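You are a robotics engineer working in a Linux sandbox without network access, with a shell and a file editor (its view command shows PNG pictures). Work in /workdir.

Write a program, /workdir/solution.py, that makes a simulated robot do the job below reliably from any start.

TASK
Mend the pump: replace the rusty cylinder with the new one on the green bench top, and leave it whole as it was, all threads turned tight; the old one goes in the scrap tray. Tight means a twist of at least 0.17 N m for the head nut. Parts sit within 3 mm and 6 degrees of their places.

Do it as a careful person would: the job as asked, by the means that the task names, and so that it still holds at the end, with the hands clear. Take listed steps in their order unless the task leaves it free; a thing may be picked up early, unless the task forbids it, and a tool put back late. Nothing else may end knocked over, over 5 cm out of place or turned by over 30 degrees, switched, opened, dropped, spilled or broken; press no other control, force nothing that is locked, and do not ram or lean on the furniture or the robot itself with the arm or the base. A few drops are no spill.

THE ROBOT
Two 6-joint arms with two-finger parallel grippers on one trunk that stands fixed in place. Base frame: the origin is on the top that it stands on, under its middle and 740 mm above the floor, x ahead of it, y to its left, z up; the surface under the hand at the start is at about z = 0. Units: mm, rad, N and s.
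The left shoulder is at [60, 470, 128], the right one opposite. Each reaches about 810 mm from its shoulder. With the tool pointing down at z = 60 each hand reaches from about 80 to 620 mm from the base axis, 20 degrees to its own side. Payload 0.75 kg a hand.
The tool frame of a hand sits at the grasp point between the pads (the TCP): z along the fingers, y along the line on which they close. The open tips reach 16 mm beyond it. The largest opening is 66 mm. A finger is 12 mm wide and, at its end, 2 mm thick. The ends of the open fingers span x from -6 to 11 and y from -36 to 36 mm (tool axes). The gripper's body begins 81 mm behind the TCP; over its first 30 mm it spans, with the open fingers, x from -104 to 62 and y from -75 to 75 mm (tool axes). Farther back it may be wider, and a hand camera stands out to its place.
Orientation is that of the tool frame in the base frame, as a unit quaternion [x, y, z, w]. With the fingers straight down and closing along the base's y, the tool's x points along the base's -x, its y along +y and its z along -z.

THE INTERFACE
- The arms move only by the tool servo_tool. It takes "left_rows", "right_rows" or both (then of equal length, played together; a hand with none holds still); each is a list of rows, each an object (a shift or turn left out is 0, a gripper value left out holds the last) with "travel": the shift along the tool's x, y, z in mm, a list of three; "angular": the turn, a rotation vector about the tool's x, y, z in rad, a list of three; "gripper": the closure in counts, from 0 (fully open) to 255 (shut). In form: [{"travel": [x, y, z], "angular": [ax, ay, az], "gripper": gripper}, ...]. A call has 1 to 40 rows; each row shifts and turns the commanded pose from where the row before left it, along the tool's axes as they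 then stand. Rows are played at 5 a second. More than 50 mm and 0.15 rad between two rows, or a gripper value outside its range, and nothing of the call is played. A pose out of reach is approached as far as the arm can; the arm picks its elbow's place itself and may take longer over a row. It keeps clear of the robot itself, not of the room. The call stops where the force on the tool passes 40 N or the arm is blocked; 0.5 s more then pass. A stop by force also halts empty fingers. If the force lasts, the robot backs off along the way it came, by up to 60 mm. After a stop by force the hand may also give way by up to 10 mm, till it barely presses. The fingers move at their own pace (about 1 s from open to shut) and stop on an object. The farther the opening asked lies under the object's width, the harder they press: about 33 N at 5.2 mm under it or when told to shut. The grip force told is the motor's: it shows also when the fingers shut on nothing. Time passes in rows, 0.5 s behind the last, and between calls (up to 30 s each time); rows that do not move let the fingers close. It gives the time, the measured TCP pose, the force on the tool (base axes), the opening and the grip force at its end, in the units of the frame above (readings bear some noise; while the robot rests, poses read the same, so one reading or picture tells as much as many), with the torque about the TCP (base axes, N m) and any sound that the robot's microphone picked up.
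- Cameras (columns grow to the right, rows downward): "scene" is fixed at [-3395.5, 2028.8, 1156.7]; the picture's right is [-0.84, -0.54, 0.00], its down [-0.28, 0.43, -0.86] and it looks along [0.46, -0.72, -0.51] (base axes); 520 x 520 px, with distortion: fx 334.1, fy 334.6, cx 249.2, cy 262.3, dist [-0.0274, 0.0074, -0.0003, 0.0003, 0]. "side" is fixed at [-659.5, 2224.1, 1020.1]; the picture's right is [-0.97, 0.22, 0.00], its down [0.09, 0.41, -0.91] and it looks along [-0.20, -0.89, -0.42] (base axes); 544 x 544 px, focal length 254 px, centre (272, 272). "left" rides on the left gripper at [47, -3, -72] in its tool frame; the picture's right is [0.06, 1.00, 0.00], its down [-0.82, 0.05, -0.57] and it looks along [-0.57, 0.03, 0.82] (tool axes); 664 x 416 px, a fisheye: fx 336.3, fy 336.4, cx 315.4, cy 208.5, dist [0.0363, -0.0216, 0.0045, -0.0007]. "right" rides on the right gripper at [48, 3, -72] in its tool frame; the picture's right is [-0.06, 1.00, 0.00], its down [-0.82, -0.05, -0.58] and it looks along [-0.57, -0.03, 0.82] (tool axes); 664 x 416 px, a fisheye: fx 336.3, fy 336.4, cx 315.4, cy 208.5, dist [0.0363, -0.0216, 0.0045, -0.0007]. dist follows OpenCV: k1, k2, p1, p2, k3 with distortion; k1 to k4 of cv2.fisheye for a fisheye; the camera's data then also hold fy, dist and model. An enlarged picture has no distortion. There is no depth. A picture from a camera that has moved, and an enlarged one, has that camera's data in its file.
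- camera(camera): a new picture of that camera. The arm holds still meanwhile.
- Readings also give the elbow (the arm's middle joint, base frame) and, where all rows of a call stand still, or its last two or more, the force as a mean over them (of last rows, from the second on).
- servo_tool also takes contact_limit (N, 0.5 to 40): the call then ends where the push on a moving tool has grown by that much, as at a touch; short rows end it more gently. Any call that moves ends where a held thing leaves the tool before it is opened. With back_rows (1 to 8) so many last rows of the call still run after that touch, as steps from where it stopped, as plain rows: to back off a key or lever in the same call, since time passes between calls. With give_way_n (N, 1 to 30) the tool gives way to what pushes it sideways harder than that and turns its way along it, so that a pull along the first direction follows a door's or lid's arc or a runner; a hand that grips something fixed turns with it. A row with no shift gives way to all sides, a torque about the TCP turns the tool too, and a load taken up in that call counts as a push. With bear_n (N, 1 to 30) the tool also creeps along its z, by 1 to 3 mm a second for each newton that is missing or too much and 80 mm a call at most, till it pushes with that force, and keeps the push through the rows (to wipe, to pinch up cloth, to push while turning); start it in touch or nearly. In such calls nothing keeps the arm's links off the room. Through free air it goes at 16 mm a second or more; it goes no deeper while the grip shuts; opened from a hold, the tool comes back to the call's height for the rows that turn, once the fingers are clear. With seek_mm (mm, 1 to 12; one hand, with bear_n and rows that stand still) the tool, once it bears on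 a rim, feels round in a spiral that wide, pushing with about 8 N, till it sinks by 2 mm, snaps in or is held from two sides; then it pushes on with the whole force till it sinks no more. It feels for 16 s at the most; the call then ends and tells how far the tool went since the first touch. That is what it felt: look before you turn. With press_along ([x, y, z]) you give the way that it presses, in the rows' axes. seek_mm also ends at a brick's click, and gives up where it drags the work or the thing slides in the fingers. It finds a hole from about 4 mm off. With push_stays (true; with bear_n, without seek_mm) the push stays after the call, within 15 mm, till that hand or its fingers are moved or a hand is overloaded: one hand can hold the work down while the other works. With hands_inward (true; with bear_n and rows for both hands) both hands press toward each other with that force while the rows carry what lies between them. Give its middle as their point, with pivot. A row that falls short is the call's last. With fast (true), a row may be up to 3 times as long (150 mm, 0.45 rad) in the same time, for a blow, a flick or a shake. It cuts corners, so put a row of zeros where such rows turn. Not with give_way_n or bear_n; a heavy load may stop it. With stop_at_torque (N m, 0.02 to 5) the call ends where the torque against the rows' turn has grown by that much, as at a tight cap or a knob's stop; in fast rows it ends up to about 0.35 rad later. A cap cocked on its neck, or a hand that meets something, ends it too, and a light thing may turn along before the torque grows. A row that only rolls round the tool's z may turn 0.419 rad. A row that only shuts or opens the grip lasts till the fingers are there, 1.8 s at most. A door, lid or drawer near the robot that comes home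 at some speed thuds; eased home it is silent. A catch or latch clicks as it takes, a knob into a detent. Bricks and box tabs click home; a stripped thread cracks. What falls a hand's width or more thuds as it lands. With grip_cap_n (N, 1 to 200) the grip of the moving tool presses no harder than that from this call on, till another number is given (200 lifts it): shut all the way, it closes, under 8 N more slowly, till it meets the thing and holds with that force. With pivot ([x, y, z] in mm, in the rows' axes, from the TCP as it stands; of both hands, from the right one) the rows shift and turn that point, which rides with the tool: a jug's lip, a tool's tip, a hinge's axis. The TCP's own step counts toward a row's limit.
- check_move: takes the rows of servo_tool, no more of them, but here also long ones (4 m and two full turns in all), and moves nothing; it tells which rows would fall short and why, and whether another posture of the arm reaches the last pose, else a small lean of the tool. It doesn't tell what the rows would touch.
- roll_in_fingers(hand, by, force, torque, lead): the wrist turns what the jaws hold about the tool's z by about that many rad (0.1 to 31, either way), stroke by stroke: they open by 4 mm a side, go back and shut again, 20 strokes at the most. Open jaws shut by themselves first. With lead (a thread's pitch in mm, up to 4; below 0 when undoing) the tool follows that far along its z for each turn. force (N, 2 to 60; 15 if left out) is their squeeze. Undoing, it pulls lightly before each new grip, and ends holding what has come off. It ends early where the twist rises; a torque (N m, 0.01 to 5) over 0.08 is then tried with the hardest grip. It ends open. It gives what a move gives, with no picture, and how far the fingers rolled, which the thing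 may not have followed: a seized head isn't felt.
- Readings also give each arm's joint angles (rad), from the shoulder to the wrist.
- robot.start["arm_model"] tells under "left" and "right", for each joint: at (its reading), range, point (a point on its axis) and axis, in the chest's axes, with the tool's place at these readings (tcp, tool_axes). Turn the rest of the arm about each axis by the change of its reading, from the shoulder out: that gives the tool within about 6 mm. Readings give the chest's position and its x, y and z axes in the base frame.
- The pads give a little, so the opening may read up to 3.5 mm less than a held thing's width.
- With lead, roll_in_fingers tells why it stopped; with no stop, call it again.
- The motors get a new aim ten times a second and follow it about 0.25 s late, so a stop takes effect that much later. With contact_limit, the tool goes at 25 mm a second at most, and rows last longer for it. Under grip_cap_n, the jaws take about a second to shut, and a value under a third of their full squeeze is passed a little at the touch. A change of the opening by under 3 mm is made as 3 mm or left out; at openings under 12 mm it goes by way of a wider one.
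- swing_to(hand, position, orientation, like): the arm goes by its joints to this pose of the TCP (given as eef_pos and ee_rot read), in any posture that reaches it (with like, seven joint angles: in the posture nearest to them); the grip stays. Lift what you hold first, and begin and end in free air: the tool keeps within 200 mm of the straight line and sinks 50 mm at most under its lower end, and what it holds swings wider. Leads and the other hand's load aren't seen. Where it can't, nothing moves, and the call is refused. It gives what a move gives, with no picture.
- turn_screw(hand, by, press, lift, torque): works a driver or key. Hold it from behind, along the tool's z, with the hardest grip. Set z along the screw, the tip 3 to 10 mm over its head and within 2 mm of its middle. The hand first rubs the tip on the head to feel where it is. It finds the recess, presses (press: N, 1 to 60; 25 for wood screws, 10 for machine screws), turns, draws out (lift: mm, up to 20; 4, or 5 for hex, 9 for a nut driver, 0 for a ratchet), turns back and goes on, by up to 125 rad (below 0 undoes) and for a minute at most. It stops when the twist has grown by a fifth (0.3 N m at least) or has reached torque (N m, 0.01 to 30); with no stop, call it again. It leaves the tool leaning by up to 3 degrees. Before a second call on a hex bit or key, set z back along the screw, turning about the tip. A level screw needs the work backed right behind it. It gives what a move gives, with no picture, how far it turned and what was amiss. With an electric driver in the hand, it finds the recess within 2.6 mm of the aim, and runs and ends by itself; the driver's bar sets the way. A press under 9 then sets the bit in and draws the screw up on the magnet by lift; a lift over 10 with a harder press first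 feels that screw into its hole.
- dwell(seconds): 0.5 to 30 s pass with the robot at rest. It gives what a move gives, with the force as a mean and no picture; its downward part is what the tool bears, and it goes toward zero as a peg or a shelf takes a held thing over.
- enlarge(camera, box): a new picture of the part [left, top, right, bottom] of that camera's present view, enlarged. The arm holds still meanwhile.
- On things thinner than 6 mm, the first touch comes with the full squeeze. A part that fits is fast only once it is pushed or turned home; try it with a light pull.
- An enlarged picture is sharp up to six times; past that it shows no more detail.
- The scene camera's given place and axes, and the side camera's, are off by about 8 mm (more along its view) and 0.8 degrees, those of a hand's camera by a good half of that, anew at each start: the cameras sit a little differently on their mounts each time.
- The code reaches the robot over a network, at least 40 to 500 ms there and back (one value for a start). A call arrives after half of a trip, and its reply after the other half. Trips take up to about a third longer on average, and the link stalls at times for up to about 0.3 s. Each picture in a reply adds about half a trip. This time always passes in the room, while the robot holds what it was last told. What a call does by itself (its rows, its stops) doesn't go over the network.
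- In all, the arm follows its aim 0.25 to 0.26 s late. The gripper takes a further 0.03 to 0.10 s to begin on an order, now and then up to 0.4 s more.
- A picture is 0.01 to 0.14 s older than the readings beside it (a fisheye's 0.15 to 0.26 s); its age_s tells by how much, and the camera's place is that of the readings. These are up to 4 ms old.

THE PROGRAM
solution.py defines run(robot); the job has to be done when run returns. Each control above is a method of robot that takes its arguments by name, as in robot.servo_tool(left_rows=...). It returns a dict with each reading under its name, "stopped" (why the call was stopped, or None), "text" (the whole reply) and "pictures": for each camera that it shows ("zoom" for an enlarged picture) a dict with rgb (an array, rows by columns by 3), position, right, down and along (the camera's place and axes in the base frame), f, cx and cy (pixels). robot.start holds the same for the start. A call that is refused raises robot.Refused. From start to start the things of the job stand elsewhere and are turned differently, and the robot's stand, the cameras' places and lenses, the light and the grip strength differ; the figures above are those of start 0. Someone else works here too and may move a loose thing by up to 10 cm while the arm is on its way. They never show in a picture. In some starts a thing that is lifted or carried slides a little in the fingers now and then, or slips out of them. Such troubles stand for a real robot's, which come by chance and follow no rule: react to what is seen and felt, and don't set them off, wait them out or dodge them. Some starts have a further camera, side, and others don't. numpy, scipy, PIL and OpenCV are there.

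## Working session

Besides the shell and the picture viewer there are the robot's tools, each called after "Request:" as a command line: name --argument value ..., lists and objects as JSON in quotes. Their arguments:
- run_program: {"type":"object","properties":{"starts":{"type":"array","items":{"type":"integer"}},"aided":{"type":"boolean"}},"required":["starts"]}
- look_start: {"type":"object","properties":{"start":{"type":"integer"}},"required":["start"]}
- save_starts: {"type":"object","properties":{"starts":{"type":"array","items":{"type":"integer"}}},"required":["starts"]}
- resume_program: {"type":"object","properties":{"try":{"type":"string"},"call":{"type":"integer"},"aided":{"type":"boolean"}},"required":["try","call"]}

Start 0 reads:
clock: 0.0
left_eef_pos: [254.2, 138.7, 340.4]
left_ee_rot: [0.001, 1.0, 0.004, -0.003]
left_ft_force: [-0.2, 0.1, 1.1]
left_ft_torque: [-0.01, -0.04, -0.01]
left_grip_width: 66.0
left_finger_force: 0.1
left_joint angles: [1.04, 0.19, 0.0, 0.935, 0.002, 2.025, 1.038]
left_elbow: [118.1, 370.9, 411.0]
right_eef_pos: [300.6, -470.1, 325.9]
right_ee_rot: [-0.001, 1.0, -0.001, -0.004]
right_ft_force: [-0.2, 0.4, -0.6]
right_ft_torque: [0.0, -0.02, -0.01]
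right_grip_width: 66.0
right_finger_force: 0.0
right_joint angles: [0.0, -0.335, 0.0, 1.583, -0.002, 1.902, -0.003]
right_elbow: [18.0, -469.9, 431.2]
chest position: [-0.2, -0.1, 128.0]
chest axes: [[1.0, 0.0, 0.0], [0.0, 1.0, 0.0], [0.0, 0.0, 1.0]]
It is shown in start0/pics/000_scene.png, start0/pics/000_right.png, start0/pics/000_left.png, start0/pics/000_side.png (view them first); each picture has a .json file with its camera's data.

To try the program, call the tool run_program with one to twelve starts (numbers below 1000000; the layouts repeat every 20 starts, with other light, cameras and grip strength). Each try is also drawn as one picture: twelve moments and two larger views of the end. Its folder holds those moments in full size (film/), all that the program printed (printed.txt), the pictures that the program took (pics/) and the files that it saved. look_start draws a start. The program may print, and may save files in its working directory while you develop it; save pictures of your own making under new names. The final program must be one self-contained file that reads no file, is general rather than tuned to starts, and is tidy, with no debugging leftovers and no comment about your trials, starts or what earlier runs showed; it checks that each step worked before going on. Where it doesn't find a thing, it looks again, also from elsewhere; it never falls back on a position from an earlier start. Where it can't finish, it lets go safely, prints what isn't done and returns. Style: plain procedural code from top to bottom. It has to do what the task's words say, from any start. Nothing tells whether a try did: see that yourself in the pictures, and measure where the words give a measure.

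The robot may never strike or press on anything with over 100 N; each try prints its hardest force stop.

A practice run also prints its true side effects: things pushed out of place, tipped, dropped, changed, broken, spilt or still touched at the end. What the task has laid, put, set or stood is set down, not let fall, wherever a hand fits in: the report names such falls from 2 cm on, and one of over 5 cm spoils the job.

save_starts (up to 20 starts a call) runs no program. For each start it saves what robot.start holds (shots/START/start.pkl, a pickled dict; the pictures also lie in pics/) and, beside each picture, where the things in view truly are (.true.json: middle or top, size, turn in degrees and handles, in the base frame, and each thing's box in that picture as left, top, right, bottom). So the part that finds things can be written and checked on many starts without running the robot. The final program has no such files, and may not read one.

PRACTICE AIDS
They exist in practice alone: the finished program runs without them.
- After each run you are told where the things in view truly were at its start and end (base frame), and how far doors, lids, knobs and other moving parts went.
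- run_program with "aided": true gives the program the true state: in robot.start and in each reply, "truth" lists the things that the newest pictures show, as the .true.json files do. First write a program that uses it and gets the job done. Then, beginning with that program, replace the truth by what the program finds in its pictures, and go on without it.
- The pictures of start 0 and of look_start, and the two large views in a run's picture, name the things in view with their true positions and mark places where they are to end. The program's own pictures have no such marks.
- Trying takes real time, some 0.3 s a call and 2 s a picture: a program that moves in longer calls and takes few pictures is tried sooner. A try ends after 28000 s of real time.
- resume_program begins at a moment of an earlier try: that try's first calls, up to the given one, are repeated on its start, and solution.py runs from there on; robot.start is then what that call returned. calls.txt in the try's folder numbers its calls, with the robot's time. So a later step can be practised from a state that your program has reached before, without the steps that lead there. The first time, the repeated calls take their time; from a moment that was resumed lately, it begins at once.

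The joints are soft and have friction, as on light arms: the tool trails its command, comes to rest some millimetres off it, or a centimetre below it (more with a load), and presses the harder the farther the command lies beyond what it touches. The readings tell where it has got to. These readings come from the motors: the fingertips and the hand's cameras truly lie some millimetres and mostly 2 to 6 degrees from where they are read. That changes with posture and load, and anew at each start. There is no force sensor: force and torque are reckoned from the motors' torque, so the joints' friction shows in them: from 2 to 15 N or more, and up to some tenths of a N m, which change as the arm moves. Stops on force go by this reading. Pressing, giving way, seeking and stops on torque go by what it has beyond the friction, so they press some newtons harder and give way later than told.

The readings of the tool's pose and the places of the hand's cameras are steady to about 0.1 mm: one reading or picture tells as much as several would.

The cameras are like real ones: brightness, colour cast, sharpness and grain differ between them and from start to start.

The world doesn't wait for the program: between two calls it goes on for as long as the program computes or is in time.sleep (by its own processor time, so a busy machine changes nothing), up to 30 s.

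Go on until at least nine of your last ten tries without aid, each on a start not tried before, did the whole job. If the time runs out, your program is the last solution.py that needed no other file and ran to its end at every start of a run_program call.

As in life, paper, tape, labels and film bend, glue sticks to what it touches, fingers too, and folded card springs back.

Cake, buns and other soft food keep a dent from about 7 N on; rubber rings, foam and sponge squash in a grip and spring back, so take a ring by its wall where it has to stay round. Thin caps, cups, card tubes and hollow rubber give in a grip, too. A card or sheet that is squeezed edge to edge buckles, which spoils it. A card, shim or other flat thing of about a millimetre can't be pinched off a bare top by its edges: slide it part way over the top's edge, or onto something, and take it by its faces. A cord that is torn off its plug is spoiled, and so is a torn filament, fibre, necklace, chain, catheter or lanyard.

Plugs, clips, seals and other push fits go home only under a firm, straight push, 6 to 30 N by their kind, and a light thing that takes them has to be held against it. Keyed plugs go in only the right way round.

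```bash
cd /workdir; ls -laR . | head -50; cat start0/pics/*.json; nproc; free -g; python3 -c "import cv2, scipy, numpy; print(cv2.__version__, scipy.__version__, numpy.__version__)"; python3 --version
```

```text
.:
total 16
drwxr-xr-x  4 agent agent 4096 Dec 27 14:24 .
drwxr-xr-x 22 root  root  4096 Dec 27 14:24 ..
drwxr-xr-x  2 agent agent 4096 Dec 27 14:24 pics
drwxr-xr-x  3 agent agent 4096 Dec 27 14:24 start0

./pics:
total 8
drwxr-xr-x 2 agent agent 4096 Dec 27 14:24 .
drwxr-xr-x 4 agent agent 4096 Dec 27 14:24 ..

./start0:
total 12
drwxr-xr-x 3 agent agent 4096 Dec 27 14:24 .
drwxr-xr-x 4 agent agent 4096 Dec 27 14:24 ..
drwxr-xr-x 2 agent agent 4096 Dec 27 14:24 pics

./start0/pics:
total 1472
drwxr-xr-x 2 agent agent   4096 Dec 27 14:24 .
drwxr-xr-x 3 agent agent   4096 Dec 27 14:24 ..
-rw-r--r-- 1 agent agent    272 Jan  1  1970 000_left.json
-rw-r--r-- 1 agent agent 340984 Jan  1  1970 000_left.png
-rw-r--r-- 1 agent agent    272 Jan  1  1970 000_right.json
-rw-r--r-- 1 agent agent 352693 Jan  1  1970 000_right.png
-rw-r--r-- 1 agent agent    276 Jan  1  1970 000_scene.json
-rw-r--r-- 1 agent agent 379534 Jan  1  1970 000_scene.png
-rw-r--r-- 1 agent agent    197 Jan  1  1970 000_side.json
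-rw-r--r-- 1 agent agent 399532 Jan  1  1970 000_side.png
{"position": [206.4, 135.4, 412.8], "right": [-0.0583, 0.9983, 0.0075], "down": [0.8204, 0.0436, 0.5701], "along": [0.5688, 0.0394, -0.8215], "f": 336.3, "cx": 315.4, "cy": 208.5, "fy": 336.4, "dist": [0.0363, -0.0216, 0.0045, -0.0007], "model": "fisheye", "age_s": 0.183}{"position": [253.6, -467.5, 398.3], "right": [0.0566, 0.9984, -0.0033], "down": [0.8219, -0.0448, 0.568], "along": [0.567, -0.0348, -0.823], "f": 336.3, "cx": 315.4, "cy": 208.5, "fy": 336.4, "dist": [0.0363, -0.0216, 0.0045, -0.0007], "model": "fisheye", "age_s": 0.244}{"position": [-3395.5, 2028.8, 1156.7], "right": [-0.8419, -0.5396, 0.0], "down": [-0.2762, 0.431, -0.8591], "along": [0.4635, -0.7233, -0.5119], "f": 334.1, "cx": 249.2, "cy": 262.3, "fy": 334.6, "dist": [-0.0274, 0.0074, -0.0003, 0.0003, 0], "model": "radial", "age_s": 0.1}{"position": [-659.5, 2224.1, 1020.1], "right": [-0.9747, 0.2234, 0.0], "down": [0.0933, 0.4071, -0.9086], "along": [-0.203, -0.8856, -0.4177], "f": 254.4, "cx": 272.0, "cy": 272.0, "age_s": 0.113}2
               total        used        free      shared  buff/cache   available
Mem:               3           0           3           0           0           3
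Swap:              0           0           0
4.12.0 1.16.1 2.3.5
Python 3.13.15
```

View /workdir/start0/pics/000_scene.png

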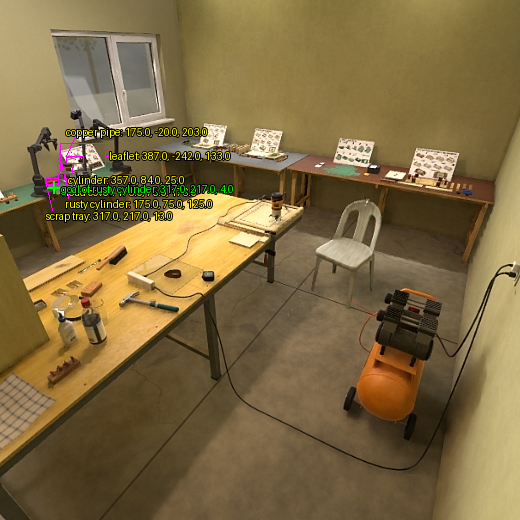

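View /workdir/start0/pics/000_right.png

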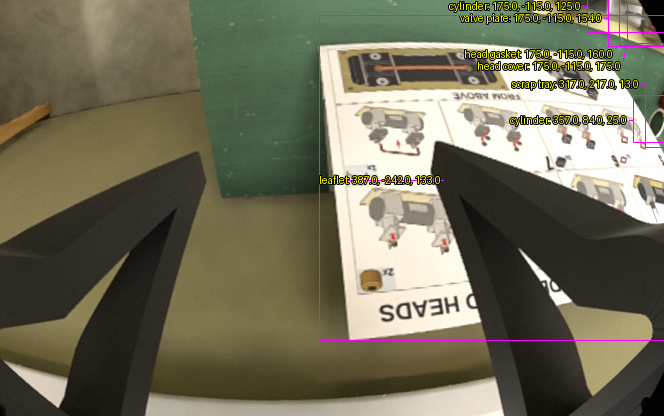

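View /workdir/start0/pics/000_left.png

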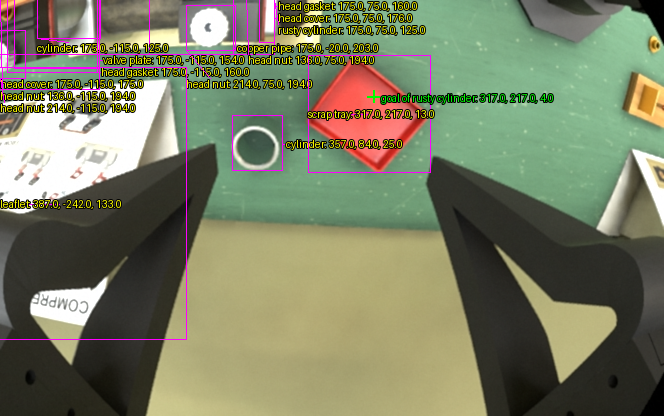

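View /workdir/start0/pics/000_side.png

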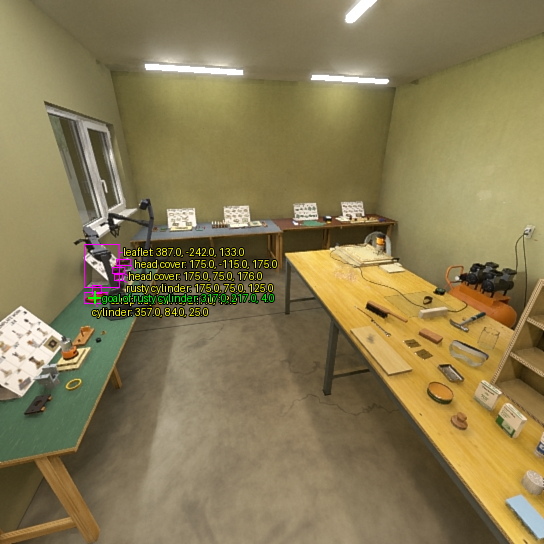

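Request:
save_starts --starts '[0,1,2,3,4,5,6,7,8,9,10,11,12,13,14,15,16,17,18,19]'

```text
shots/0: start.pkl, pics/000_scene.true.json, pics/000_right.true.json, pics/000_left.true.json, pics/000_side.true.json
shots/1: start.pkl, pics/000_scene.true.json, pics/000_right.true.json, pics/000_left.true.json, pics/000_side.true.json
shots/2: start.pkl, pics/000_scene.true.json, pics/000_right.true.json, pics/000_left.true.json, pics/000_side.true.json
shots/3: start.pkl, pics/000_scene.true.json, pics/000_right.true.json, pics/000_left.true.json, pics/000_side.true.json
shots/4: start.pkl, pics/000_scene.true.json, pics/000_right.true.json, pics/000_left.true.json, pics/000_side.true.json
shots/5: start.pkl, pics/000_scene.true.json, pics/000_right.true.json, pics/000_left.true.json, pics/000_side.true.json
shots/6: start.pkl, pics/000_scene.true.json, pics/000_right.true.json, pics/000_left.true.json, pics/000_side.true.json
shots/7: start.pkl, pics/000_scene.true.json, pics/000_right.true.json, pics/000_left.true.json, pics/000_side.true.json
shots/8: start.pkl, pics/000_scene.true.json, pics/000_right.true.json, pics/000_left.true.json, pics/000_side.true.json
shots/9: start.pkl, pics/000_scene.true.json, pics/000_right.true.json, pics/000_left.true.json, pics/000_side.true.json
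shots/10: start.pkl, pics/000_scene.true.json, pics/000_right.true.json, pics/000_left.true.json, pics/000_side.true.json
shots/11: start.pkl, pics/000_scene.true.json, pics/000_right.true.json, pics/000_left.true.json, pics/000_side.true.json
shots/12: start.pkl, pics/000_scene.true.json, pics/000_right.true.json, pics/000_left.true.json, pics/000_side.true.json
shots/13: start.pkl, pics/000_scene.true.json, pics/000_right.true.json, pics/000_left.true.json, pics/000_side.true.json
shots/14: start.pkl, pics/000_scene.true.json, pics/000_right.true.json, pics/000_left.true.json, pics/000_side.true.json
shots/15: start.pkl, pics/000_scene.true.json, pics/000_right.true.json, pics/000_left.true.json, pics/000_side.true.json
shots/16: start.pkl, pics/000_scene.true.json, pics/000_right.true.json, pics/000_left.true.json, pics/000_side.true.json
shots/17: start.pkl, pics/000_scene.true.json, pics/000_right.true.json, pics/000_left.true.json, pics/000_side.true.json
shots/18: start.pkl, pics/000_scene.true.json, pics/000_right.true.json, pics/000_left.true.json, pics/000_side.true.json
shots/19: start.pkl, pics/000_scene.true.json, pics/000_right.true.json, pics/000_left.true.json, pics/000_side.true.json
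```

```bash
cd /workdir; ls -R shots | head -40; cat shots/0/pics/*left*.true.json
```

```text
shots:
0
1
10
11
12
13
14
15
16
17
18
19
2
3
4
5
6
7
8
9

shots/0:
pics
start.pkl

shots/0/pics:
000_left.json
000_left.png
000_left.true.json
000_right.json
000_right.png
000_right.true.json
000_scene.json
000_scene.png
000_scene.true.json
000_side.json
000_side.png
000_side.true.json

{"time_s": 0.0, "things": [{"name": "cylinder", "centre": [357.0, 84.0, 25.0], "size": [55.0, 54.0, 50.0], "yaw": -99.0, "tilt": 0, "foot_top_z": [0.0, 50.0], "box": [232, 115, 282, 170]}, {"name": "head gasket", "centre": [175.0, 75.0, 160.0], "size": [59.0, 102.0, 4.0], "yaw": -90.0, "tilt": 0, "foot_top_z": [158.0, 162.0], "box": [259, -92, 274, 42]}, {"name": "head cover", "centre": [175.0, 75.0, 176.0], "size": [56.0, 100.0, 27.0], "yaw": -90.0, "tilt": 0, "foot_top_z": [162.0, 189.0], "box": [149, -106, 274, 54]}, {"name": "cylinder", "centre": [175.0, -115.0, 125.0], "size": [55.0, 54.0, 50.0], "yaw": -90.0, "tilt": 0, "foot_top_z": [100.0, 150.0], "box": [37, -38, 100, 38]}, {"name": "valve plate", "centre": [175.0, -115.0, 154.0], "size": [56.0, 100.0, 8.0], "yaw": -90.0, "tilt": 0, "foot_top_z": [150.0, 158.0], "box": [14, -71, 99, 68]}, {"name": "head gasket", "centre": [175.0, -115.0, 160.0], "size": [59.0, 102.0, 4.0], "yaw": -90.0, "tilt": 0, "foot_top_z": [158.0, 162.0], "box": [7, -74, 97, 72]}, {"name": "head cover", "centre": [175.0, -115.0, 175.0], "size": [56.0, 100.0, 27.0], "yaw": -90.0, "tilt": 0, "foot_top_z": [162.0, 189.0], "box": [-42, -87, 99, 89]}, {"name": "copper pipe", "centre": [175.0, -20.0, 203.0], "size": [201.0, 10.0, 55.0], "yaw": -90.0, "tilt": 0, "foot_top_z": [176.0, 231.0], "box": [-35, -75, 233, 54]}, {"name": "head nut", "centre": [136.0, 75.0, 194.0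], "size": [25.0, 24.0, 20.0], "yaw": -90.0, "tilt": 0, "foot_top_z": [184.0, 204.0], "box": [188, -113, 244, -65]}, {"name": "head nut", "centre": [214.0, 75.0, 194.0], "size": [25.0, 24.0, 20.0], "yaw": -90.0, "tilt": 0, "foot_top_z": [184.0, 204.0], "box": [186, 5, 235, 50]}, {"name": "head nut", "centre": [136.0, -115.0, 194.0], "size": [25.0, 24.0, 20.0], "yaw": -90.0, "tilt": 0, "foot_top_z": [184.0, 204.0], "box": [-28, -70, 33, -2]}, {"name": "head nut", "centre": [214.0, -115.0, 194.0], "size": [25.0, 24.0, 20.0], "yaw": -90.0, "tilt": 0, "foot_top_z": [184.0, 204.0], "box": [-16, 30, 25, 78]}, {"name": "rusty cylinder", "centre": [175.0, 75.0, 125.0], "size": [55.0, 54.0, 50.0], "yaw": -90.0, "tilt": 0, "foot_top_z": [100.0, 150.0], "box": [266, -35, 274, -1]}, {"name": "pump scrap", "top": [317.0, 217.0, 4.0], "size": [114.0, 94.0], "yaw": -122.0}, {"name": "leaflet", "centre": [387.0, -242.0, 133.0], "size": [420.0, 193.0, 265.0], "yaw": -88.0, "tilt": 0, "foot_top_z": [0.0, 265.0], "box": [-68, 67, 186, 339]}, {"name": "scrap tray", "centre": [317.0, 217.0, 13.0], "size": [120.0, 100.0, 25.0], "yaw": -122.0, "tilt": 0, "foot_top_z": [0.0, 25.0], "box": [308, 55, 430, 172]}]}
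```

```bash
cd /workdir; cat > tools_list.py <<'E'
import json,glob,pickle
for s in range(20):
    th={}
    for f in glob.glob(f'shots/{s}/pics/*.true.json'):
        for t in json.load(open(f))['things']:
            c=t.get('centre',t.get('top'))
            th[(t['name'],tuple(c))]=t
    st=pickle.load(open(f'shots/{s}/start.pkl','rb'))
    print('==',s,list(st['pictures']),st['left_eef_pos'],st['right_eef_pos'],st['chest position'])
    for k in sorted(th):
        t=th[k]
        if s==0 or k[0] in('cylinder','rusty cylinder','leaflet','scrap tray','copper pipe') : print('   ',k,t['size'],t['yaw'])
E
python3 tools_list.py; python3 -c "
import pickle
st=pickle.load(open('shots/0/start.pkl','rb'))
for k,v in st.items():
    if k!='pictures': print(k,':',v)
print(st['pictures']['left'].keys())
"
```

```text
== 0 ['scene', 'right', 'left', 'side'] [254.2, 138.7, 340.4] [300.6, -470.1, 325.9] [-0.2, -0.1, 128.0]
    ('copper pipe', (175.0, -20.0, 203.0)) [201.0, 10.0, 55.0] -90.0
    ('cylinder', (175.0, -115.0, 125.0)) [55.0, 54.0, 50.0] -90.0
    ('cylinder', (357.0, 84.0, 25.0)) [55.0, 54.0, 50.0] -99.0
    ('head cover', (175.0, -115.0, 175.0)) [56.0, 100.0, 27.0] -90.0
    ('head cover', (175.0, 75.0, 176.0)) [56.0, 100.0, 27.0] -90.0
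    ('head gasket', (175.0, -115.0, 160.0)) [59.0, 102.0, 4.0] -90.0
    ('head gasket', (175.0, 75.0, 160.0)) [59.0, 102.0, 4.0] -90.0
    ('head nut', (136.0, -115.0, 194.0)) [25.0, 24.0, 20.0] -90.0
    ('head nut', (136.0, 75.0, 194.0)) [25.0, 24.0, 20.0] -90.0
    ('head nut', (214.0, -115.0, 194.0)) [25.0, 24.0, 20.0] -90.0
    ('head nut', (214.0, 75.0, 194.0)) [25.0, 24.0, 20.0] -90.0
    ('leaflet', (387.0, -242.0, 133.0)) [420.0, 193.0, 265.0] -88.0
    ('pump scrap', (317.0, 217.0, 4.0)) [114.0, 94.0] -122.0
    ('rusty cylinder', (175.0, 75.0, 125.0)) [55.0, 54.0, 50.0] -90.0
    ('scrap tray', (317.0, 217.0, 13.0)) [120.0, 100.0, 25.0] -122.0
    ('valve plate', (175.0, -115.0, 154.0)) [56.0, 100.0, 8.0] -90.0
== 1 ['scene', 'right', 'left', 'side'] [314.9, 314.5, 341.5] [300.3, -469.8, 325.8] [0.1, -0.0, 128.0]
    ('cylinder', (179.0, -219.0, 25.0)) [55.0, 54.0, 50.0] 48.0
    ('leaflet', (339.0, -265.0, 133.0)) [420.0, 193.0, 265.0] -90.0
    ('rusty cylinder', (125.0, 125.0, 125.0)) [55.0, 54.0, 50.0] -90.0
    ('scrap tray', (213.0, 317.0, 13.0)) [120.0, 100.0, 25.0] -95.0
== 2 ['scene', 'right', 'left', 'side'] [300.4, 470.2, 337.8] [307.6, -284.0, 341.3] [0.1, -0.2, 128.0]
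    ('copper pipe', (175.0, -70.0, 203.0)) [201.0, 10.0, 55.0] -90.0
    ('cylinder', (114.0, -326.0, 25.0)) [55.0, 54.0, 50.0] -97.0
    ('cylinder', (175.0, -165.0, 125.0)) [55.0, 54.0, 50.0] -90.0
    ('leaflet', (369.0, -326.0, 133.0)) [420.0, 193.0, 265.0] -96.0
    ('rusty cylinder', (175.0, 25.0, 125.0)) [55.0, 54.0, 50.0] -90.0
== 3 ['scene', 'right', 'left', 'side'] [300.0, 470.1, 334.9] [262.9, -121.2, 340.6] [-0.0, -0.1, 127.9]
    ('copper pipe', (125.0, -20.0, 203.0)) [201.0, 10.0, 55.0] -90.0
    ('cylinder', (125.0, -115.0, 125.0)) [55.0, 54.0, 50.0] -90.0
    ('cylinder', (186.0, -297.0, 25.0)) [55.0, 54.0, 50.0] -50.0
    ('leaflet', (342.0, -219.0, 133.0)) [420.0, 193.0, 265.0] -91.0
    ('rusty cylinder', (125.0, 75.0, 125.0)) [55.0, 54.0, 50.0] -90.0
== 4 ['scene', 'right', 'left', 'side'] [272.3, 101.0, 340.2] [263.9, -121.4, 339.9] [0.0, 0.1, 128.1]
    ('copper pipe', (125.0, -20.0, 203.0)) [201.0, 10.0, 55.0] -90.0
    ('cylinder', (125.0, -115.0, 125.0)) [55.0, 54.0, 50.0] -90.0
    ('cylinder', (164.0, -298.0, 25.0)) [55.0, 54.0, 50.0] 40.0
    ('leaflet', (321.0, -326.0, 133.0)) [420.0, 193.0, 265.0] -91.0
    ('rusty cylinder', (125.0, 75.0, 125.0)) [55.0, 54.0, 50.0] -90.0
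    ('scrap tray', (111.0, 282.0, 13.0)) [120.0, 100.0, 25.0] -121.0
== 5 ['scene', 'right', 'left', 'side'] [300.5, 189.0, 340.4] [300.8, -469.9, 326.1] [0.0, 0.0, 128.0]
    ('copper pipe', (125.0, 30.0, 203.0)) [201.0, 10.0, 55.0] -90.0
    ('cylinder', (91.0, -277.0, 25.0)) [55.0, 54.0, 50.0] 2.0
    ('cylinder', (125.0, -65.0, 125.0)) [55.0, 54.0, 50.0] -90.0
    ('leaflet', (316.0, -221.0, 133.0)) [420.0, 193.0, 265.0] -86.0
    ('rusty cylinder', (125.0, 125.0, 125.0)) [55.0, 54.0, 50.0] -90.0
    ('scrap tray', (273.0, 291.0, 13.0)) [120.0, 100.0, 25.0] -56.0
== 6 ['scene', 'right', 'left', 'side'] [306.9, 178.4, 340.7] [300.7, -470.0, 326.5] [-0.0, -0.1, 128.0]
    ('copper pipe', (175.0, 30.0, 203.0)) [201.0, 10.0, 55.0] -90.0
    ('cylinder', (175.0, -65.0, 125.0)) [55.0, 54.0, 50.0] -90.0
    ('cylinder', (211.0, -227.0, 25.0)) [55.0, 54.0, 50.0] 131.0
    ('leaflet', (370.0, -303.0, 133.0)) [420.0, 193.0, 265.0] -92.0
    ('rusty cylinder', (175.0, 125.0, 125.0)) [55.0, 54.0, 50.0] -90.0
    ('scrap tray', (355.0, 140.0, 13.0)) [120.0, 100.0, 25.0] 113.0
== 7 ['scene', 'right', 'left', 'side'] [268.5, 111.8, 340.2] [255.3, -138.0, 339.8] [-0.3, -0.1, 128.0]
    ('copper pipe', (125.0, -20.0, 203.0)) [201.0, 10.0, 55.0] -90.0
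    ('cylinder', (120.0, -334.0, 25.0)) [55.0, 54.0, 50.0] -121.0
    ('cylinder', (125.0, -115.0, 125.0)) [55.0, 54.0, 50.0] -90.0
    ('leaflet', (324.0, -361.0, 133.0)) [420.0, 193.0, 265.0] -91.0
    ('rusty cylinder', (125.0, 75.0, 125.0)) [55.0, 54.0, 50.0] -90.0
    ('scrap tray', (178.0, 286.0, 13.0)) [120.0, 100.0, 25.0] -94.0
== 8 ['scene', 'right', 'left', 'side'] [301.2, 187.4, 340.4] [300.5, -469.9, 326.4] [-0.1, 0.0, 128.0]
    ('copper pipe', (175.0, 30.0, 203.0)) [201.0, 10.0, 55.0] -90.0
    ('cylinder', (175.0, -65.0, 125.0)) [55.0, 54.0, 50.0] -90.0
    ('cylinder', (206.0, -213.0, 25.0)) [55.0, 54.0, 50.0] 109.0
    ('leaflet', (400.0, -229.0, 133.0)) [420.0, 193.0, 265.0] -90.0
    ('rusty cylinder', (175.0, 125.0, 125.0)) [55.0, 54.0, 50.0] -90.0
    ('scrap tray', (300.0, 250.0, 13.0)) [120.0, 100.0, 25.0] -70.0
== 9 ['scene', 'right', 'left', 'side'] [303.7, 182.8, 340.6] [300.6, -469.9, 326.6] [0.2, 0.1, 128.0]
    ('copper pipe', (175.0, 30.0, 203.0)) [201.0, 10.0, 55.0] -90.0
    ('cylinder', (30.0, -242.0, 25.0)) [55.0, 54.0, 50.0] 57.0
    ('cylinder', (175.0, -65.0, 125.0)) [55.0, 54.0, 50.0] -90.0
    ('leaflet', (377.0, -193.0, 133.0)) [420.0, 193.0, 265.0] -88.0
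    ('rusty cylinder', (175.0, 125.0, 125.0)) [55.0, 54.0, 50.0] -90.0
    ('scrap tray', (291.0, 281.0, 13.0)) [120.0, 100.0, 25.0] -70.0
== 10 ['scene', 'right', 'left', 'side'] [269.4, 108.8, 340.0] [261.0, -126.5, 340.6] [-0.1, -0.0, 128.2]
    ('copper pipe', (125.0, -20.0, 203.0)) [201.0, 10.0, 55.0] -90.0
    ('cylinder', (96.0, -288.0, 25.0)) [55.0, 54.0, 50.0] 46.0
    ('cylinder', (125.0, -115.0, 125.0)) [55.0, 54.0, 50.0] -90.0
    ('leaflet', (349.0, -303.0, 133.0)) [420.0, 193.0, 265.0] -90.0
    ('rusty cylinder', (125.0, 75.0, 125.0)) [55.0, 54.0, 50.0] -90.0
== 11 ['scene', 'right', 'left', 'side'] [300.4, 470.0, 325.8] [300.2, -469.8, 326.1] [-0.2, -0.1, 128.0]
    ('copper pipe', (125.0, -70.0, 203.0)) [201.0, 10.0, 55.0] -90.0
    ('cylinder', (125.0, -165.0, 125.0)) [55.0, 54.0, 50.0] -90.0
    ('cylinder', (153.0, -361.0, 25.0)) [55.0, 54.0, 50.0] -144.0
    ('leaflet', (330.0, -401.0, 133.0)) [420.0, 193.0, 265.0] -91.0
    ('rusty cylinder', (125.0, 25.0, 125.0)) [55.0, 54.0, 50.0] -90.0
== 12 ['scene', 'right', 'left', 'side'] [308.5, 175.0, 340.7] [276.2, -91.4, 339.1] [0.0, 0.1, 127.9]
    ('copper pipe', (175.0, 30.0, 203.0)) [201.0, 10.0, 55.0] -90.0
    ('cylinder', (128.0, -305.0, 25.0)) [55.0, 54.0, 50.0] -133.0
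    ('cylinder', (175.0, -65.0, 125.0)) [55.0, 54.0, 50.0] -90.0
    ('leaflet', (371.0, -169.0, 133.0)) [420.0, 193.0, 265.0] -87.0
    ('rusty cylinder', (175.0, 125.0, 125.0)) [55.0, 54.0, 50.0] -90.0
== 13 ['scene', 'right', 'left', 'side'] [300.6, 470.4, 337.6] [312.6, -278.4, 340.9] [0.1, -0.0, 128.1]
    ('copper pipe', (175.0, -70.0, 203.0)) [201.0, 10.0, 55.0] -90.0
    ('cylinder', (54.0, -264.0, 25.0)) [55.0, 54.0, 50.0] -119.0
    ('cylinder', (175.0, -165.0, 125.0)) [55.0, 54.0, 50.0] -90.0
    ('leaflet', (375.0, -423.0, 133.0)) [420.0, 193.0, 265.0] -91.0
    ('rusty cylinder', (175.0, 25.0, 125.0)) [55.0, 54.0, 50.0] -90.0
== 14 ['scene', 'right', 'left', 'side'] [284.1, 212.8, 340.8] [300.4, -470.0, 326.5] [0.0, -0.0, 128.0]
    ('copper pipe', (125.0, 30.0, 203.0)) [201.0, 10.0, 55.0] -90.0
    ('cylinder', (70.0, -255.0, 25.0)) [55.0, 54.0, 50.0] 145.0
    ('cylinder', (125.0, -65.0, 125.0)) [55.0, 54.0, 50.0] -90.0
    ('leaflet', (330.0, -208.0, 133.0)) [420.0, 193.0, 265.0] -94.0
    ('rusty cylinder', (125.0, 125.0, 125.0)) [55.0, 54.0, 50.0] -90.0
    ('scrap tray', (283.0, 216.0, 13.0)) [120.0, 100.0, 25.0] -81.0
== 15 ['scene', 'right', 'left', 'side'] [270.5, 105.0, 339.2] [265.4, -118.1, 339.4] [0.1, -0.2, 128.3]
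    ('copper pipe', (125.0, -20.0, 203.0)) [201.0, 10.0, 55.0] -90.0
    ('cylinder', (119.0, -272.0, 25.0)) [55.0, 54.0, 50.0] -68.0
    ('cylinder', (125.0, -115.0, 125.0)) [55.0, 54.0, 50.0] -90.0
    ('leaflet', (317.0, -307.0, 133.0)) [420.0, 193.0, 265.0] -94.0
    ('rusty cylinder', (125.0, 75.0, 125.0)) [55.0, 54.0, 50.0] -90.0
== 16 ['scene', 'right', 'left', 'side'] [258.9, 130.5, 340.6] [259.0, -130.9, 340.7] [-0.1, 0.1, 127.9]
    ('copper pipe', (175.0, -70.0, 203.0)) [201.0, 10.0, 55.0] -90.0
    ('cylinder', (175.0, -165.0, 125.0)) [55.0, 54.0, 50.0] -90.0
    ('cylinder', (297.0, 107.0, 25.0)) [55.0, 54.0, 50.0] 119.0
    ('rusty cylinder', (175.0, 25.0, 125.0)) [55.0, 54.0, 50.0] -90.0
    ('scrap tray', (179.0, 213.0, 13.0)) [120.0, 100.0, 25.0] -82.0
== 17 ['scene', 'right', 'left', 'side'] [282.9, 309.1, 362.5] [300.5, -469.8, 325.9] [-0.1, -0.3, 128.1]
    ('copper pipe', (175.0, 30.0, 203.0)) [201.0, 10.0, 55.0] -90.0
    ('cylinder', (175.0, -65.0, 125.0)) [55.0, 54.0, 50.0] -90.0
    ('cylinder', (296.0, 55.0, 25.0)) [55.0, 54.0, 50.0] -42.0
    ('leaflet', (355.0, -233.0, 133.0)) [420.0, 193.0, 265.0] -90.0
    ('rusty cylinder', (175.0, 125.0, 125.0)) [55.0, 54.0, 50.0] -90.0
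    ('scrap tray', (244.0, 294.0, 13.0)) [120.0, 100.0, 25.0] -100.0
== 18 ['scene', 'right', 'left', 'side'] [300.3, 470.1, 338.1] [298.0, -293.7, 341.2] [-0.0, -0.0, 128.0]
    ('copper pipe', (175.0, -70.0, 203.0)) [201.0, 10.0, 55.0] -90.0
    ('cylinder', (57.0, -299.0, 25.0)) [55.0, 54.0, 50.0] 177.0
    ('cylinder', (175.0, -165.0, 125.0)) [55.0, 54.0, 50.0] -90.0
    ('leaflet', (352.0, -308.0, 133.0)) [420.0, 193.0, 265.0] -93.0
    ('rusty cylinder', (175.0, 25.0, 125.0)) [55.0, 54.0, 50.0] -90.0
== 19 ['scene', 'right', 'left', 'side'] [305.0, 181.2, 340.6] [300.5, -470.0, 326.3] [0.1, 0.1, 127.8]
    ('copper pipe', (175.0, 30.0, 203.0)) [201.0, 10.0, 55.0] -90.0
    ('cylinder', (87.0, -299.0, 25.0)) [55.0, 54.0, 50.0] 36.0
    ('cylinder', (175.0, -65.0, 125.0)) [55.0, 54.0, 50.0] -90.0
    ('leaflet', (356.0, -256.0, 133.0)) [420.0, 193.0, 265.0] -91.0
    ('rusty cylinder', (175.0, 125.0, 125.0)) [55.0, 54.0, 50.0] -90.0
    ('scrap tray', (295.0, 299.0, 13.0)) [120.0, 100.0, 25.0] -58.0
stopped : None
text : clock: 0.0
left_eef_pos: [254.2, 138.7, 340.4]
left_ee_rot: [0.001, 1.0, 0.004, -0.003]
left_ft_force: [-0.2, 0.1, 1.1]
left_ft_torque: [-0.01, -0.04, -0.01]
left_grip_width: 66.0
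left_finger_force: 0.1
left_joint angles: [1.04, 0.19, 0.0, 0.935, 0.002, 2.025, 1.038]
left_elbow: [118.1, 370.9, 411.0]
right_eef_pos: [300.6, -470.1, 325.9]
right_ee_rot: [-0.001, 1.0, -0.001, -0.004]
right_ft_force: [-0.2, 0.4, -0.6]
right_ft_torque: [0.0, -0.02, -0.01]
right_grip_width: 66.0
right_finger_force: 0.0
right_joint angles: [0.0, -0.335, 0.0, 1.583, -0.002, 1.902, -0.003]
right_elbow: [18.0, -469.9, 431.2]
chest position: [-0.2, -0.1, 128.0]
chest axes: [[1.0, 0.0, 0.0], [0.0, 1.0, 0.0], [0.0, 0.0, 1.0]]
clock : 0.0
left_eef_pos : [254.2, 138.7, 340.4]
left_ee_rot : [0.001, 1.0, 0.004, -0.003]
left_ft_force : [-0.2, 0.1, 1.1]
left_ft_torque : [-0.01, -0.04, -0.01]
left_grip_width : 66.0
left_finger_force : 0.1
left_joint angles : [1.04, 0.19, 0.0, 0.935, 0.002, 2.025, 1.038]
left_elbow : [118.1, 370.9, 411.0]
right_eef_pos : [300.6, -470.1, 325.9]
right_ee_rot : [-0.001, 1.0, -0.001, -0.004]
right_ft_force : [-0.2, 0.4, -0.6]
right_ft_torque : [0.0, -0.02, -0.01]
right_grip_width : 66.0
right_finger_force : 0.0
right_joint angles : [0.0, -0.335, 0.0, 1.583, -0.002, 1.902, -0.003]
right_elbow : [18.0, -469.9, 431.2]
chest position : [-0.2, -0.1, 128.0]
chest axes : [[1.0, 0.0, 0.0], [0.0, 1.0, 0.0], [0.0, 0.0, 1.0]]
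arm_model : {'left': {'at': [1.04004, 0.19076, 0.0, 0.93567, 0.00209, 2.02545, 1.03795], 'range': [[-3.05433, 3.05433], [-1.81514, 1.22173], [0.0, 0.0], [0.03491, 3.10669], [-3.05433, 3.05433], [-1.8326, 2.19911], [-3.05433, 3.05433]], 'point': [[60.0, 470.0, -48.0], [60.0, 470.0, 0.0], [60.0, 470.0, 0.0], [118.4, 370.5, 283.3], [209.8, 214.8, 369.3], [255.5, 136.9, 412.3], [254.8, 137.7, 307.5]], 'axis': [[0.0, 0.0, -1.0], [0.8625, 0.5061, 0.0], [0.0, 0.0, 0.0], [0.8625, 0.5061, 0.0], [-0.457, 0.7787, -0.4299], [0.8629, 0.5053, -0.002], [0.0069, -0.0079, 0.9999]], 'slides': [False, False, False, False, False, False, False], 'tcp': [254.2, 138.5, 212.5], 'tool_axes': [[-1.0, 0.0023, 0.0061], [0.0023, 1.0, 0.0079], [-0.0061, 0.0079, -1.0]]}, 'right': {'at': [0.0007, -0.33441, 0.0, 1.58371, -0.00192, 1.90171, -0.00314], 'range': [[-3.05433, 3.05433], [-1.81514, 1.22173], [0.0, 0.0], [0.03491, 3.10669], [-3.05433, 3.05433], [-1.8326, 2.19911], [-3.05433, 3.05433]], 'point': [[60.0, -470.0, -48.0], [60.0, -470.0, 0.0], [60.0, -470.0, 0.0], [17.8, -470.0, 303.0], [207.5, -469.9, 366.2], [302.4, -469.8, 397.8], [301.4, -470.0, 293.0]], 'axis': [[0.0, 0.0, 1.0], [-0.0007, 1.0, 0.0], [0.0, 0.0, 0.0], [-0.0007, 1.0, 0.0], [0.9488, 0.0007, 0.316], [-0.0001, 1.0, -0.0018], [-0.0094, -0.0018, -1.0]], 'slides': [False, False, False, False, False, False, False], 'tcp': [300.6, -470.2, 198.0], 'tool_axes': [[-1.0, -0.0025, 0.0087], [-0.0025, 1.0, -0.0018], [-0.0086, -0.0018, -1.0]]}}
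dict_keys(['position', 'right', 'down', 'along', 'f', 'cx', 'cy', 'fy', 'dist', 'model', 'age_s', 'rgb'])
```

```bash
cd /workdir; mkdir -p v; python3 -c "
from PIL import Image
for grp,n in (([0,1,2,3,4,5],'a'),([6,7,8,9,10,11],'b')):
    W=Image.new('RGB',(664*3,416*4))
    for i,s in enumerate(grp):
        for j,c in enumerate(['left','right']):
            W.paste(Image.open(f'shots/{s}/pics/000_{c}.png'),((i%3)*664,((i//3)*2+j)*416))
    W.save(f'v/m{n}.png')
"
```

```text
(no output)
```

View /workdir/v/ma.png

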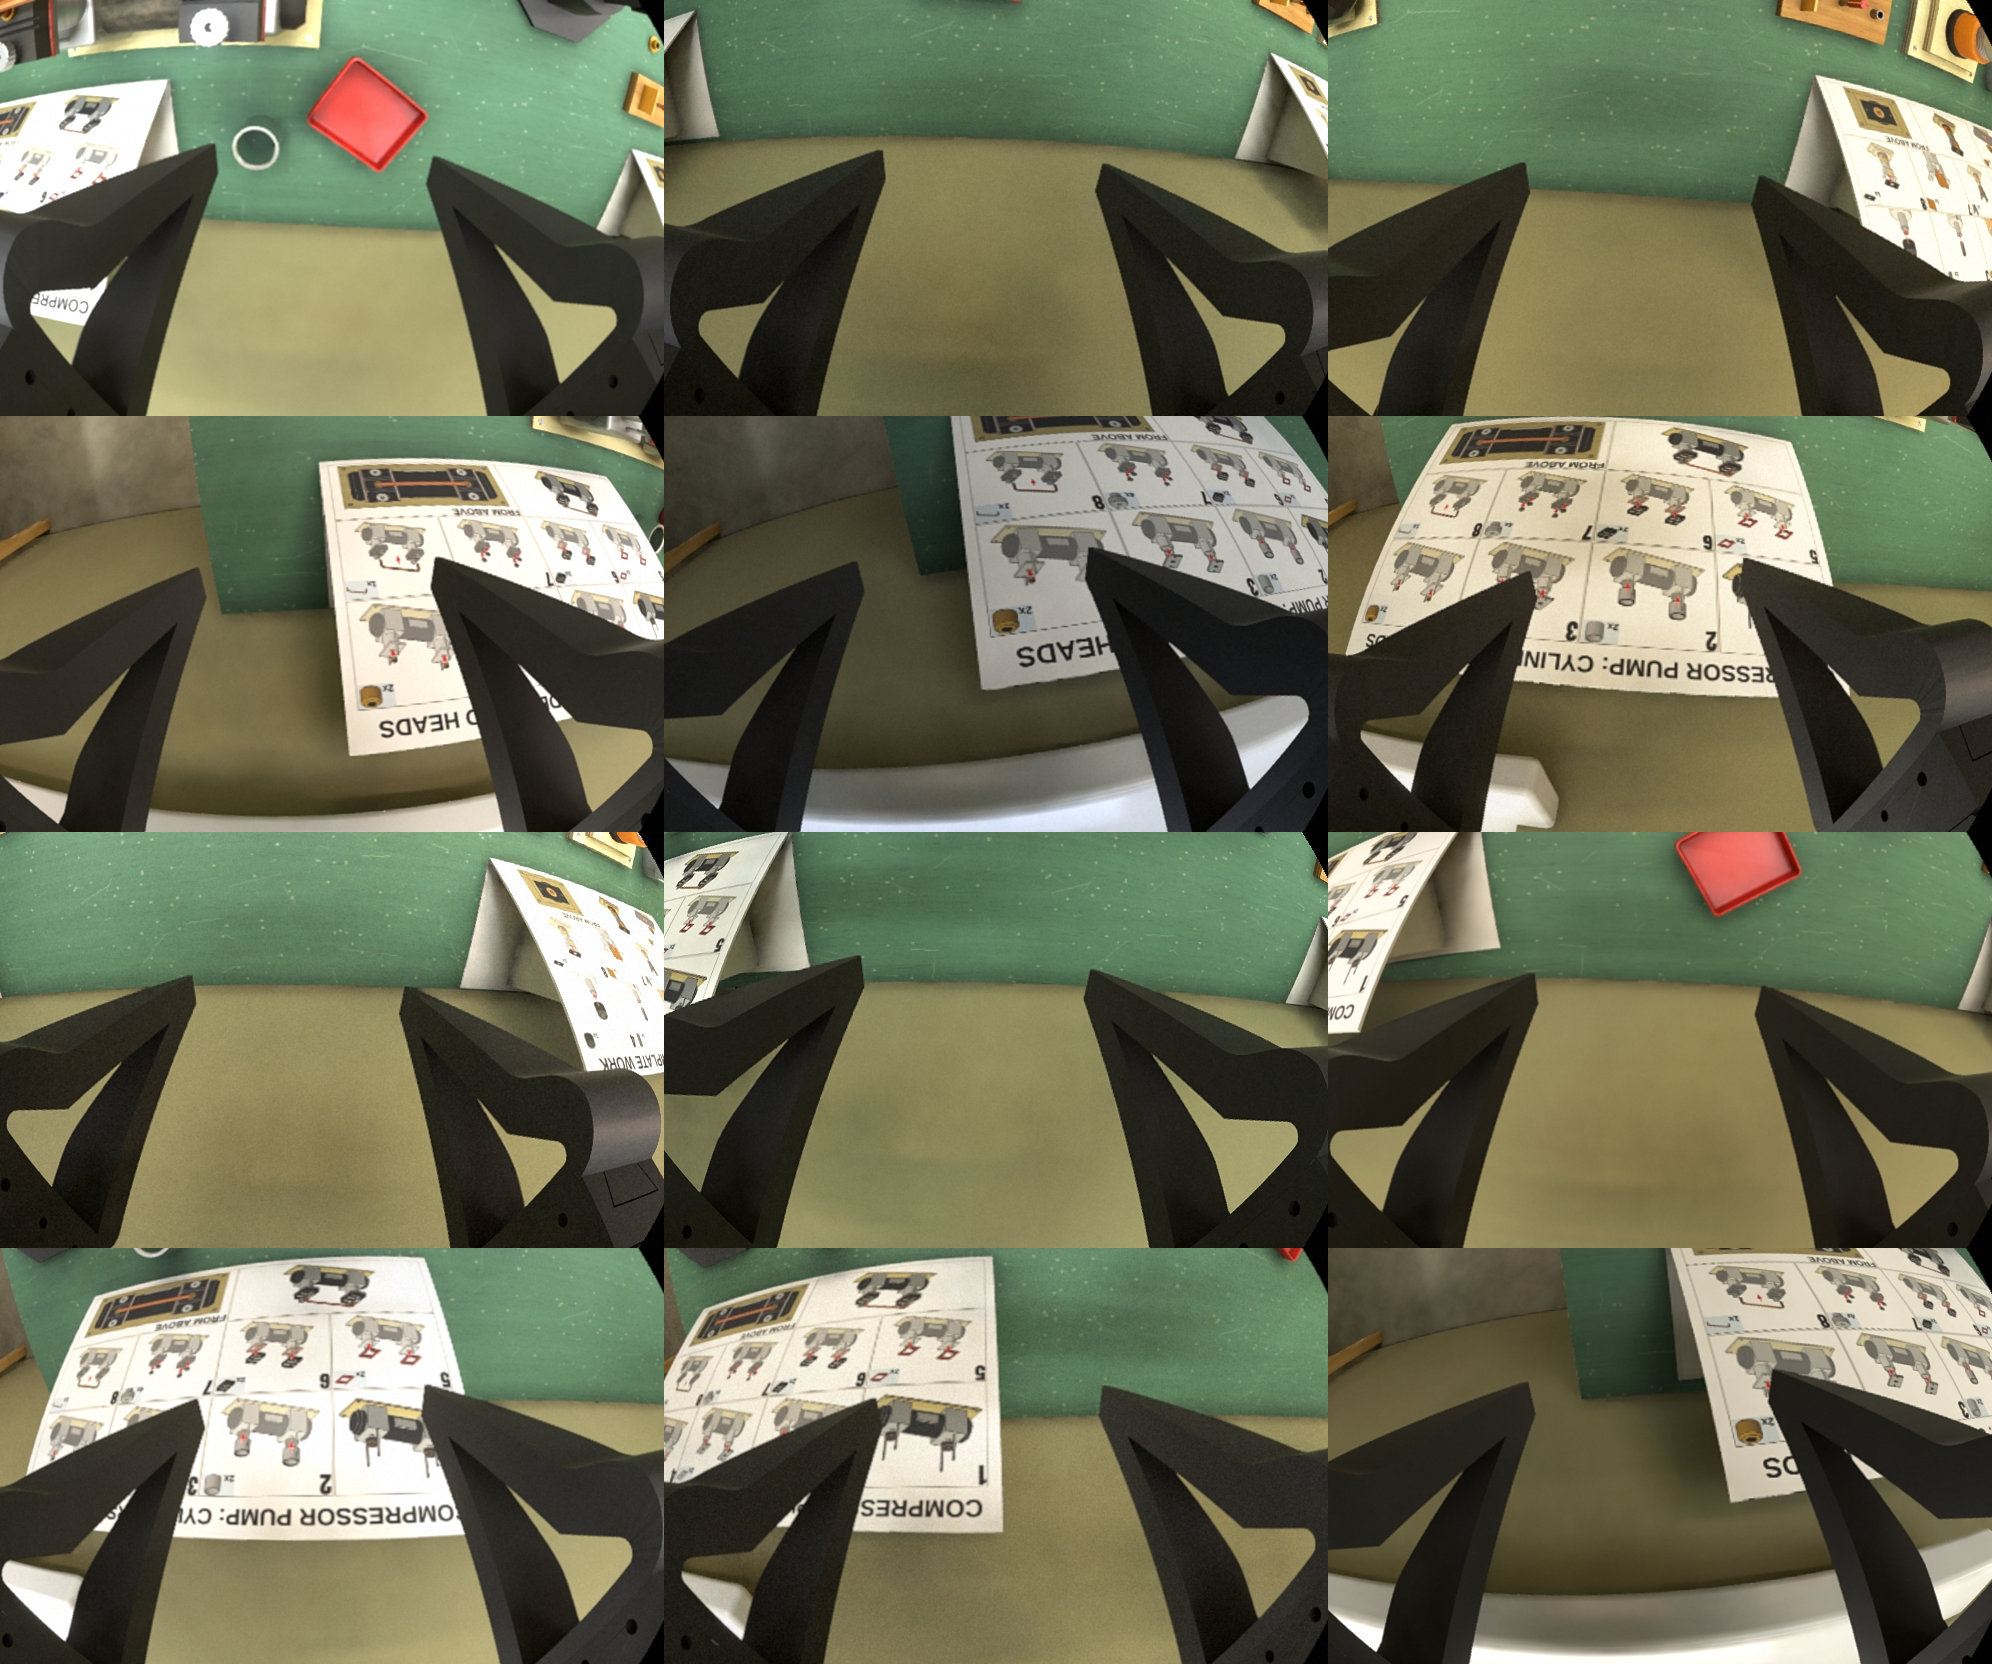

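```bash
cd /workdir; cat > solution.py <<'E'
import numpy as np, pickle
from scipy.spatial.transform import Rotation as Rot
DOWN=np.diag([-1.,1,-1])
def run(robot):
    S={'r':robot.start}
    def pose(h):
        r=S['r']; return np.array(r[h+'_eef_pos']),Rot.from_quat(r[h+'_ee_rot']).as_matrix()
    def go(h,p,R):
        p0,R0=pose(h); p=np.array(p,float)
        rv=Rot.from_matrix(R0.T@R).as_rotvec()
        n=int(max(1,np.ceil(np.linalg.norm(p-p0)/25),np.ceil(np.linalg.norm(rv)/0.12)))
        rows=[];Rc=R0
        for i in range(n):
            rows.append({'travel':list(Rc.T@(p-p0)/n),'angular':list(rv/n)})
            Rc=Rc@Rot.from_rotvec(rv/n).as_matrix()
        r=robot.servo_tool(**{h+'_rows':rows}); S['r']=r
        p1,R1=pose(h)
        print('go',h,p,'->',p1,np.degrees(Rot.from_matrix(R1@R.T).as_rotvec()).round(2),r['stopped'],list(r['pictures']))
        print(r['text'])
    def ori(yaw=0,pitch=0):
        return Rot.from_euler('z',yaw,degrees=True).as_matrix()@Rot.from_euler('y',pitch,degrees=True).as_matrix()@DOWN
    go('right',[260,-250,350],ori())
    r=robot.camera(camera='right'); print(r['text'])
    go('right',[200,-250,300],ori(0,-15))
    r=robot.camera(camera='right')
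    r=robot.enlarge(camera='right',box=[200,0,460,200]); print(r['text'])
    go('left',[175,75,340],ori(0,0))
    robot.camera(camera='left')
    go('left',[175,75,270],ori(0,0))
    robot.camera(camera='left')
    go('left',[175,160,300],ori(-90,0))
    robot.camera(camera='left')
    go('left',[175,220,200],ori(-90,-25))
    robot.camera(camera='left')
    go('left',[175,220,330],ori(-90,0))
    go('left',[230,75,330],ori(0,30))
    robot.camera(camera='left')
    robot.enlarge(camera='scene',box=[15,110,125,220])
    robot.enlarge(camera='side',box=[60,190,180,310])
E
```

```text
(no output)
```

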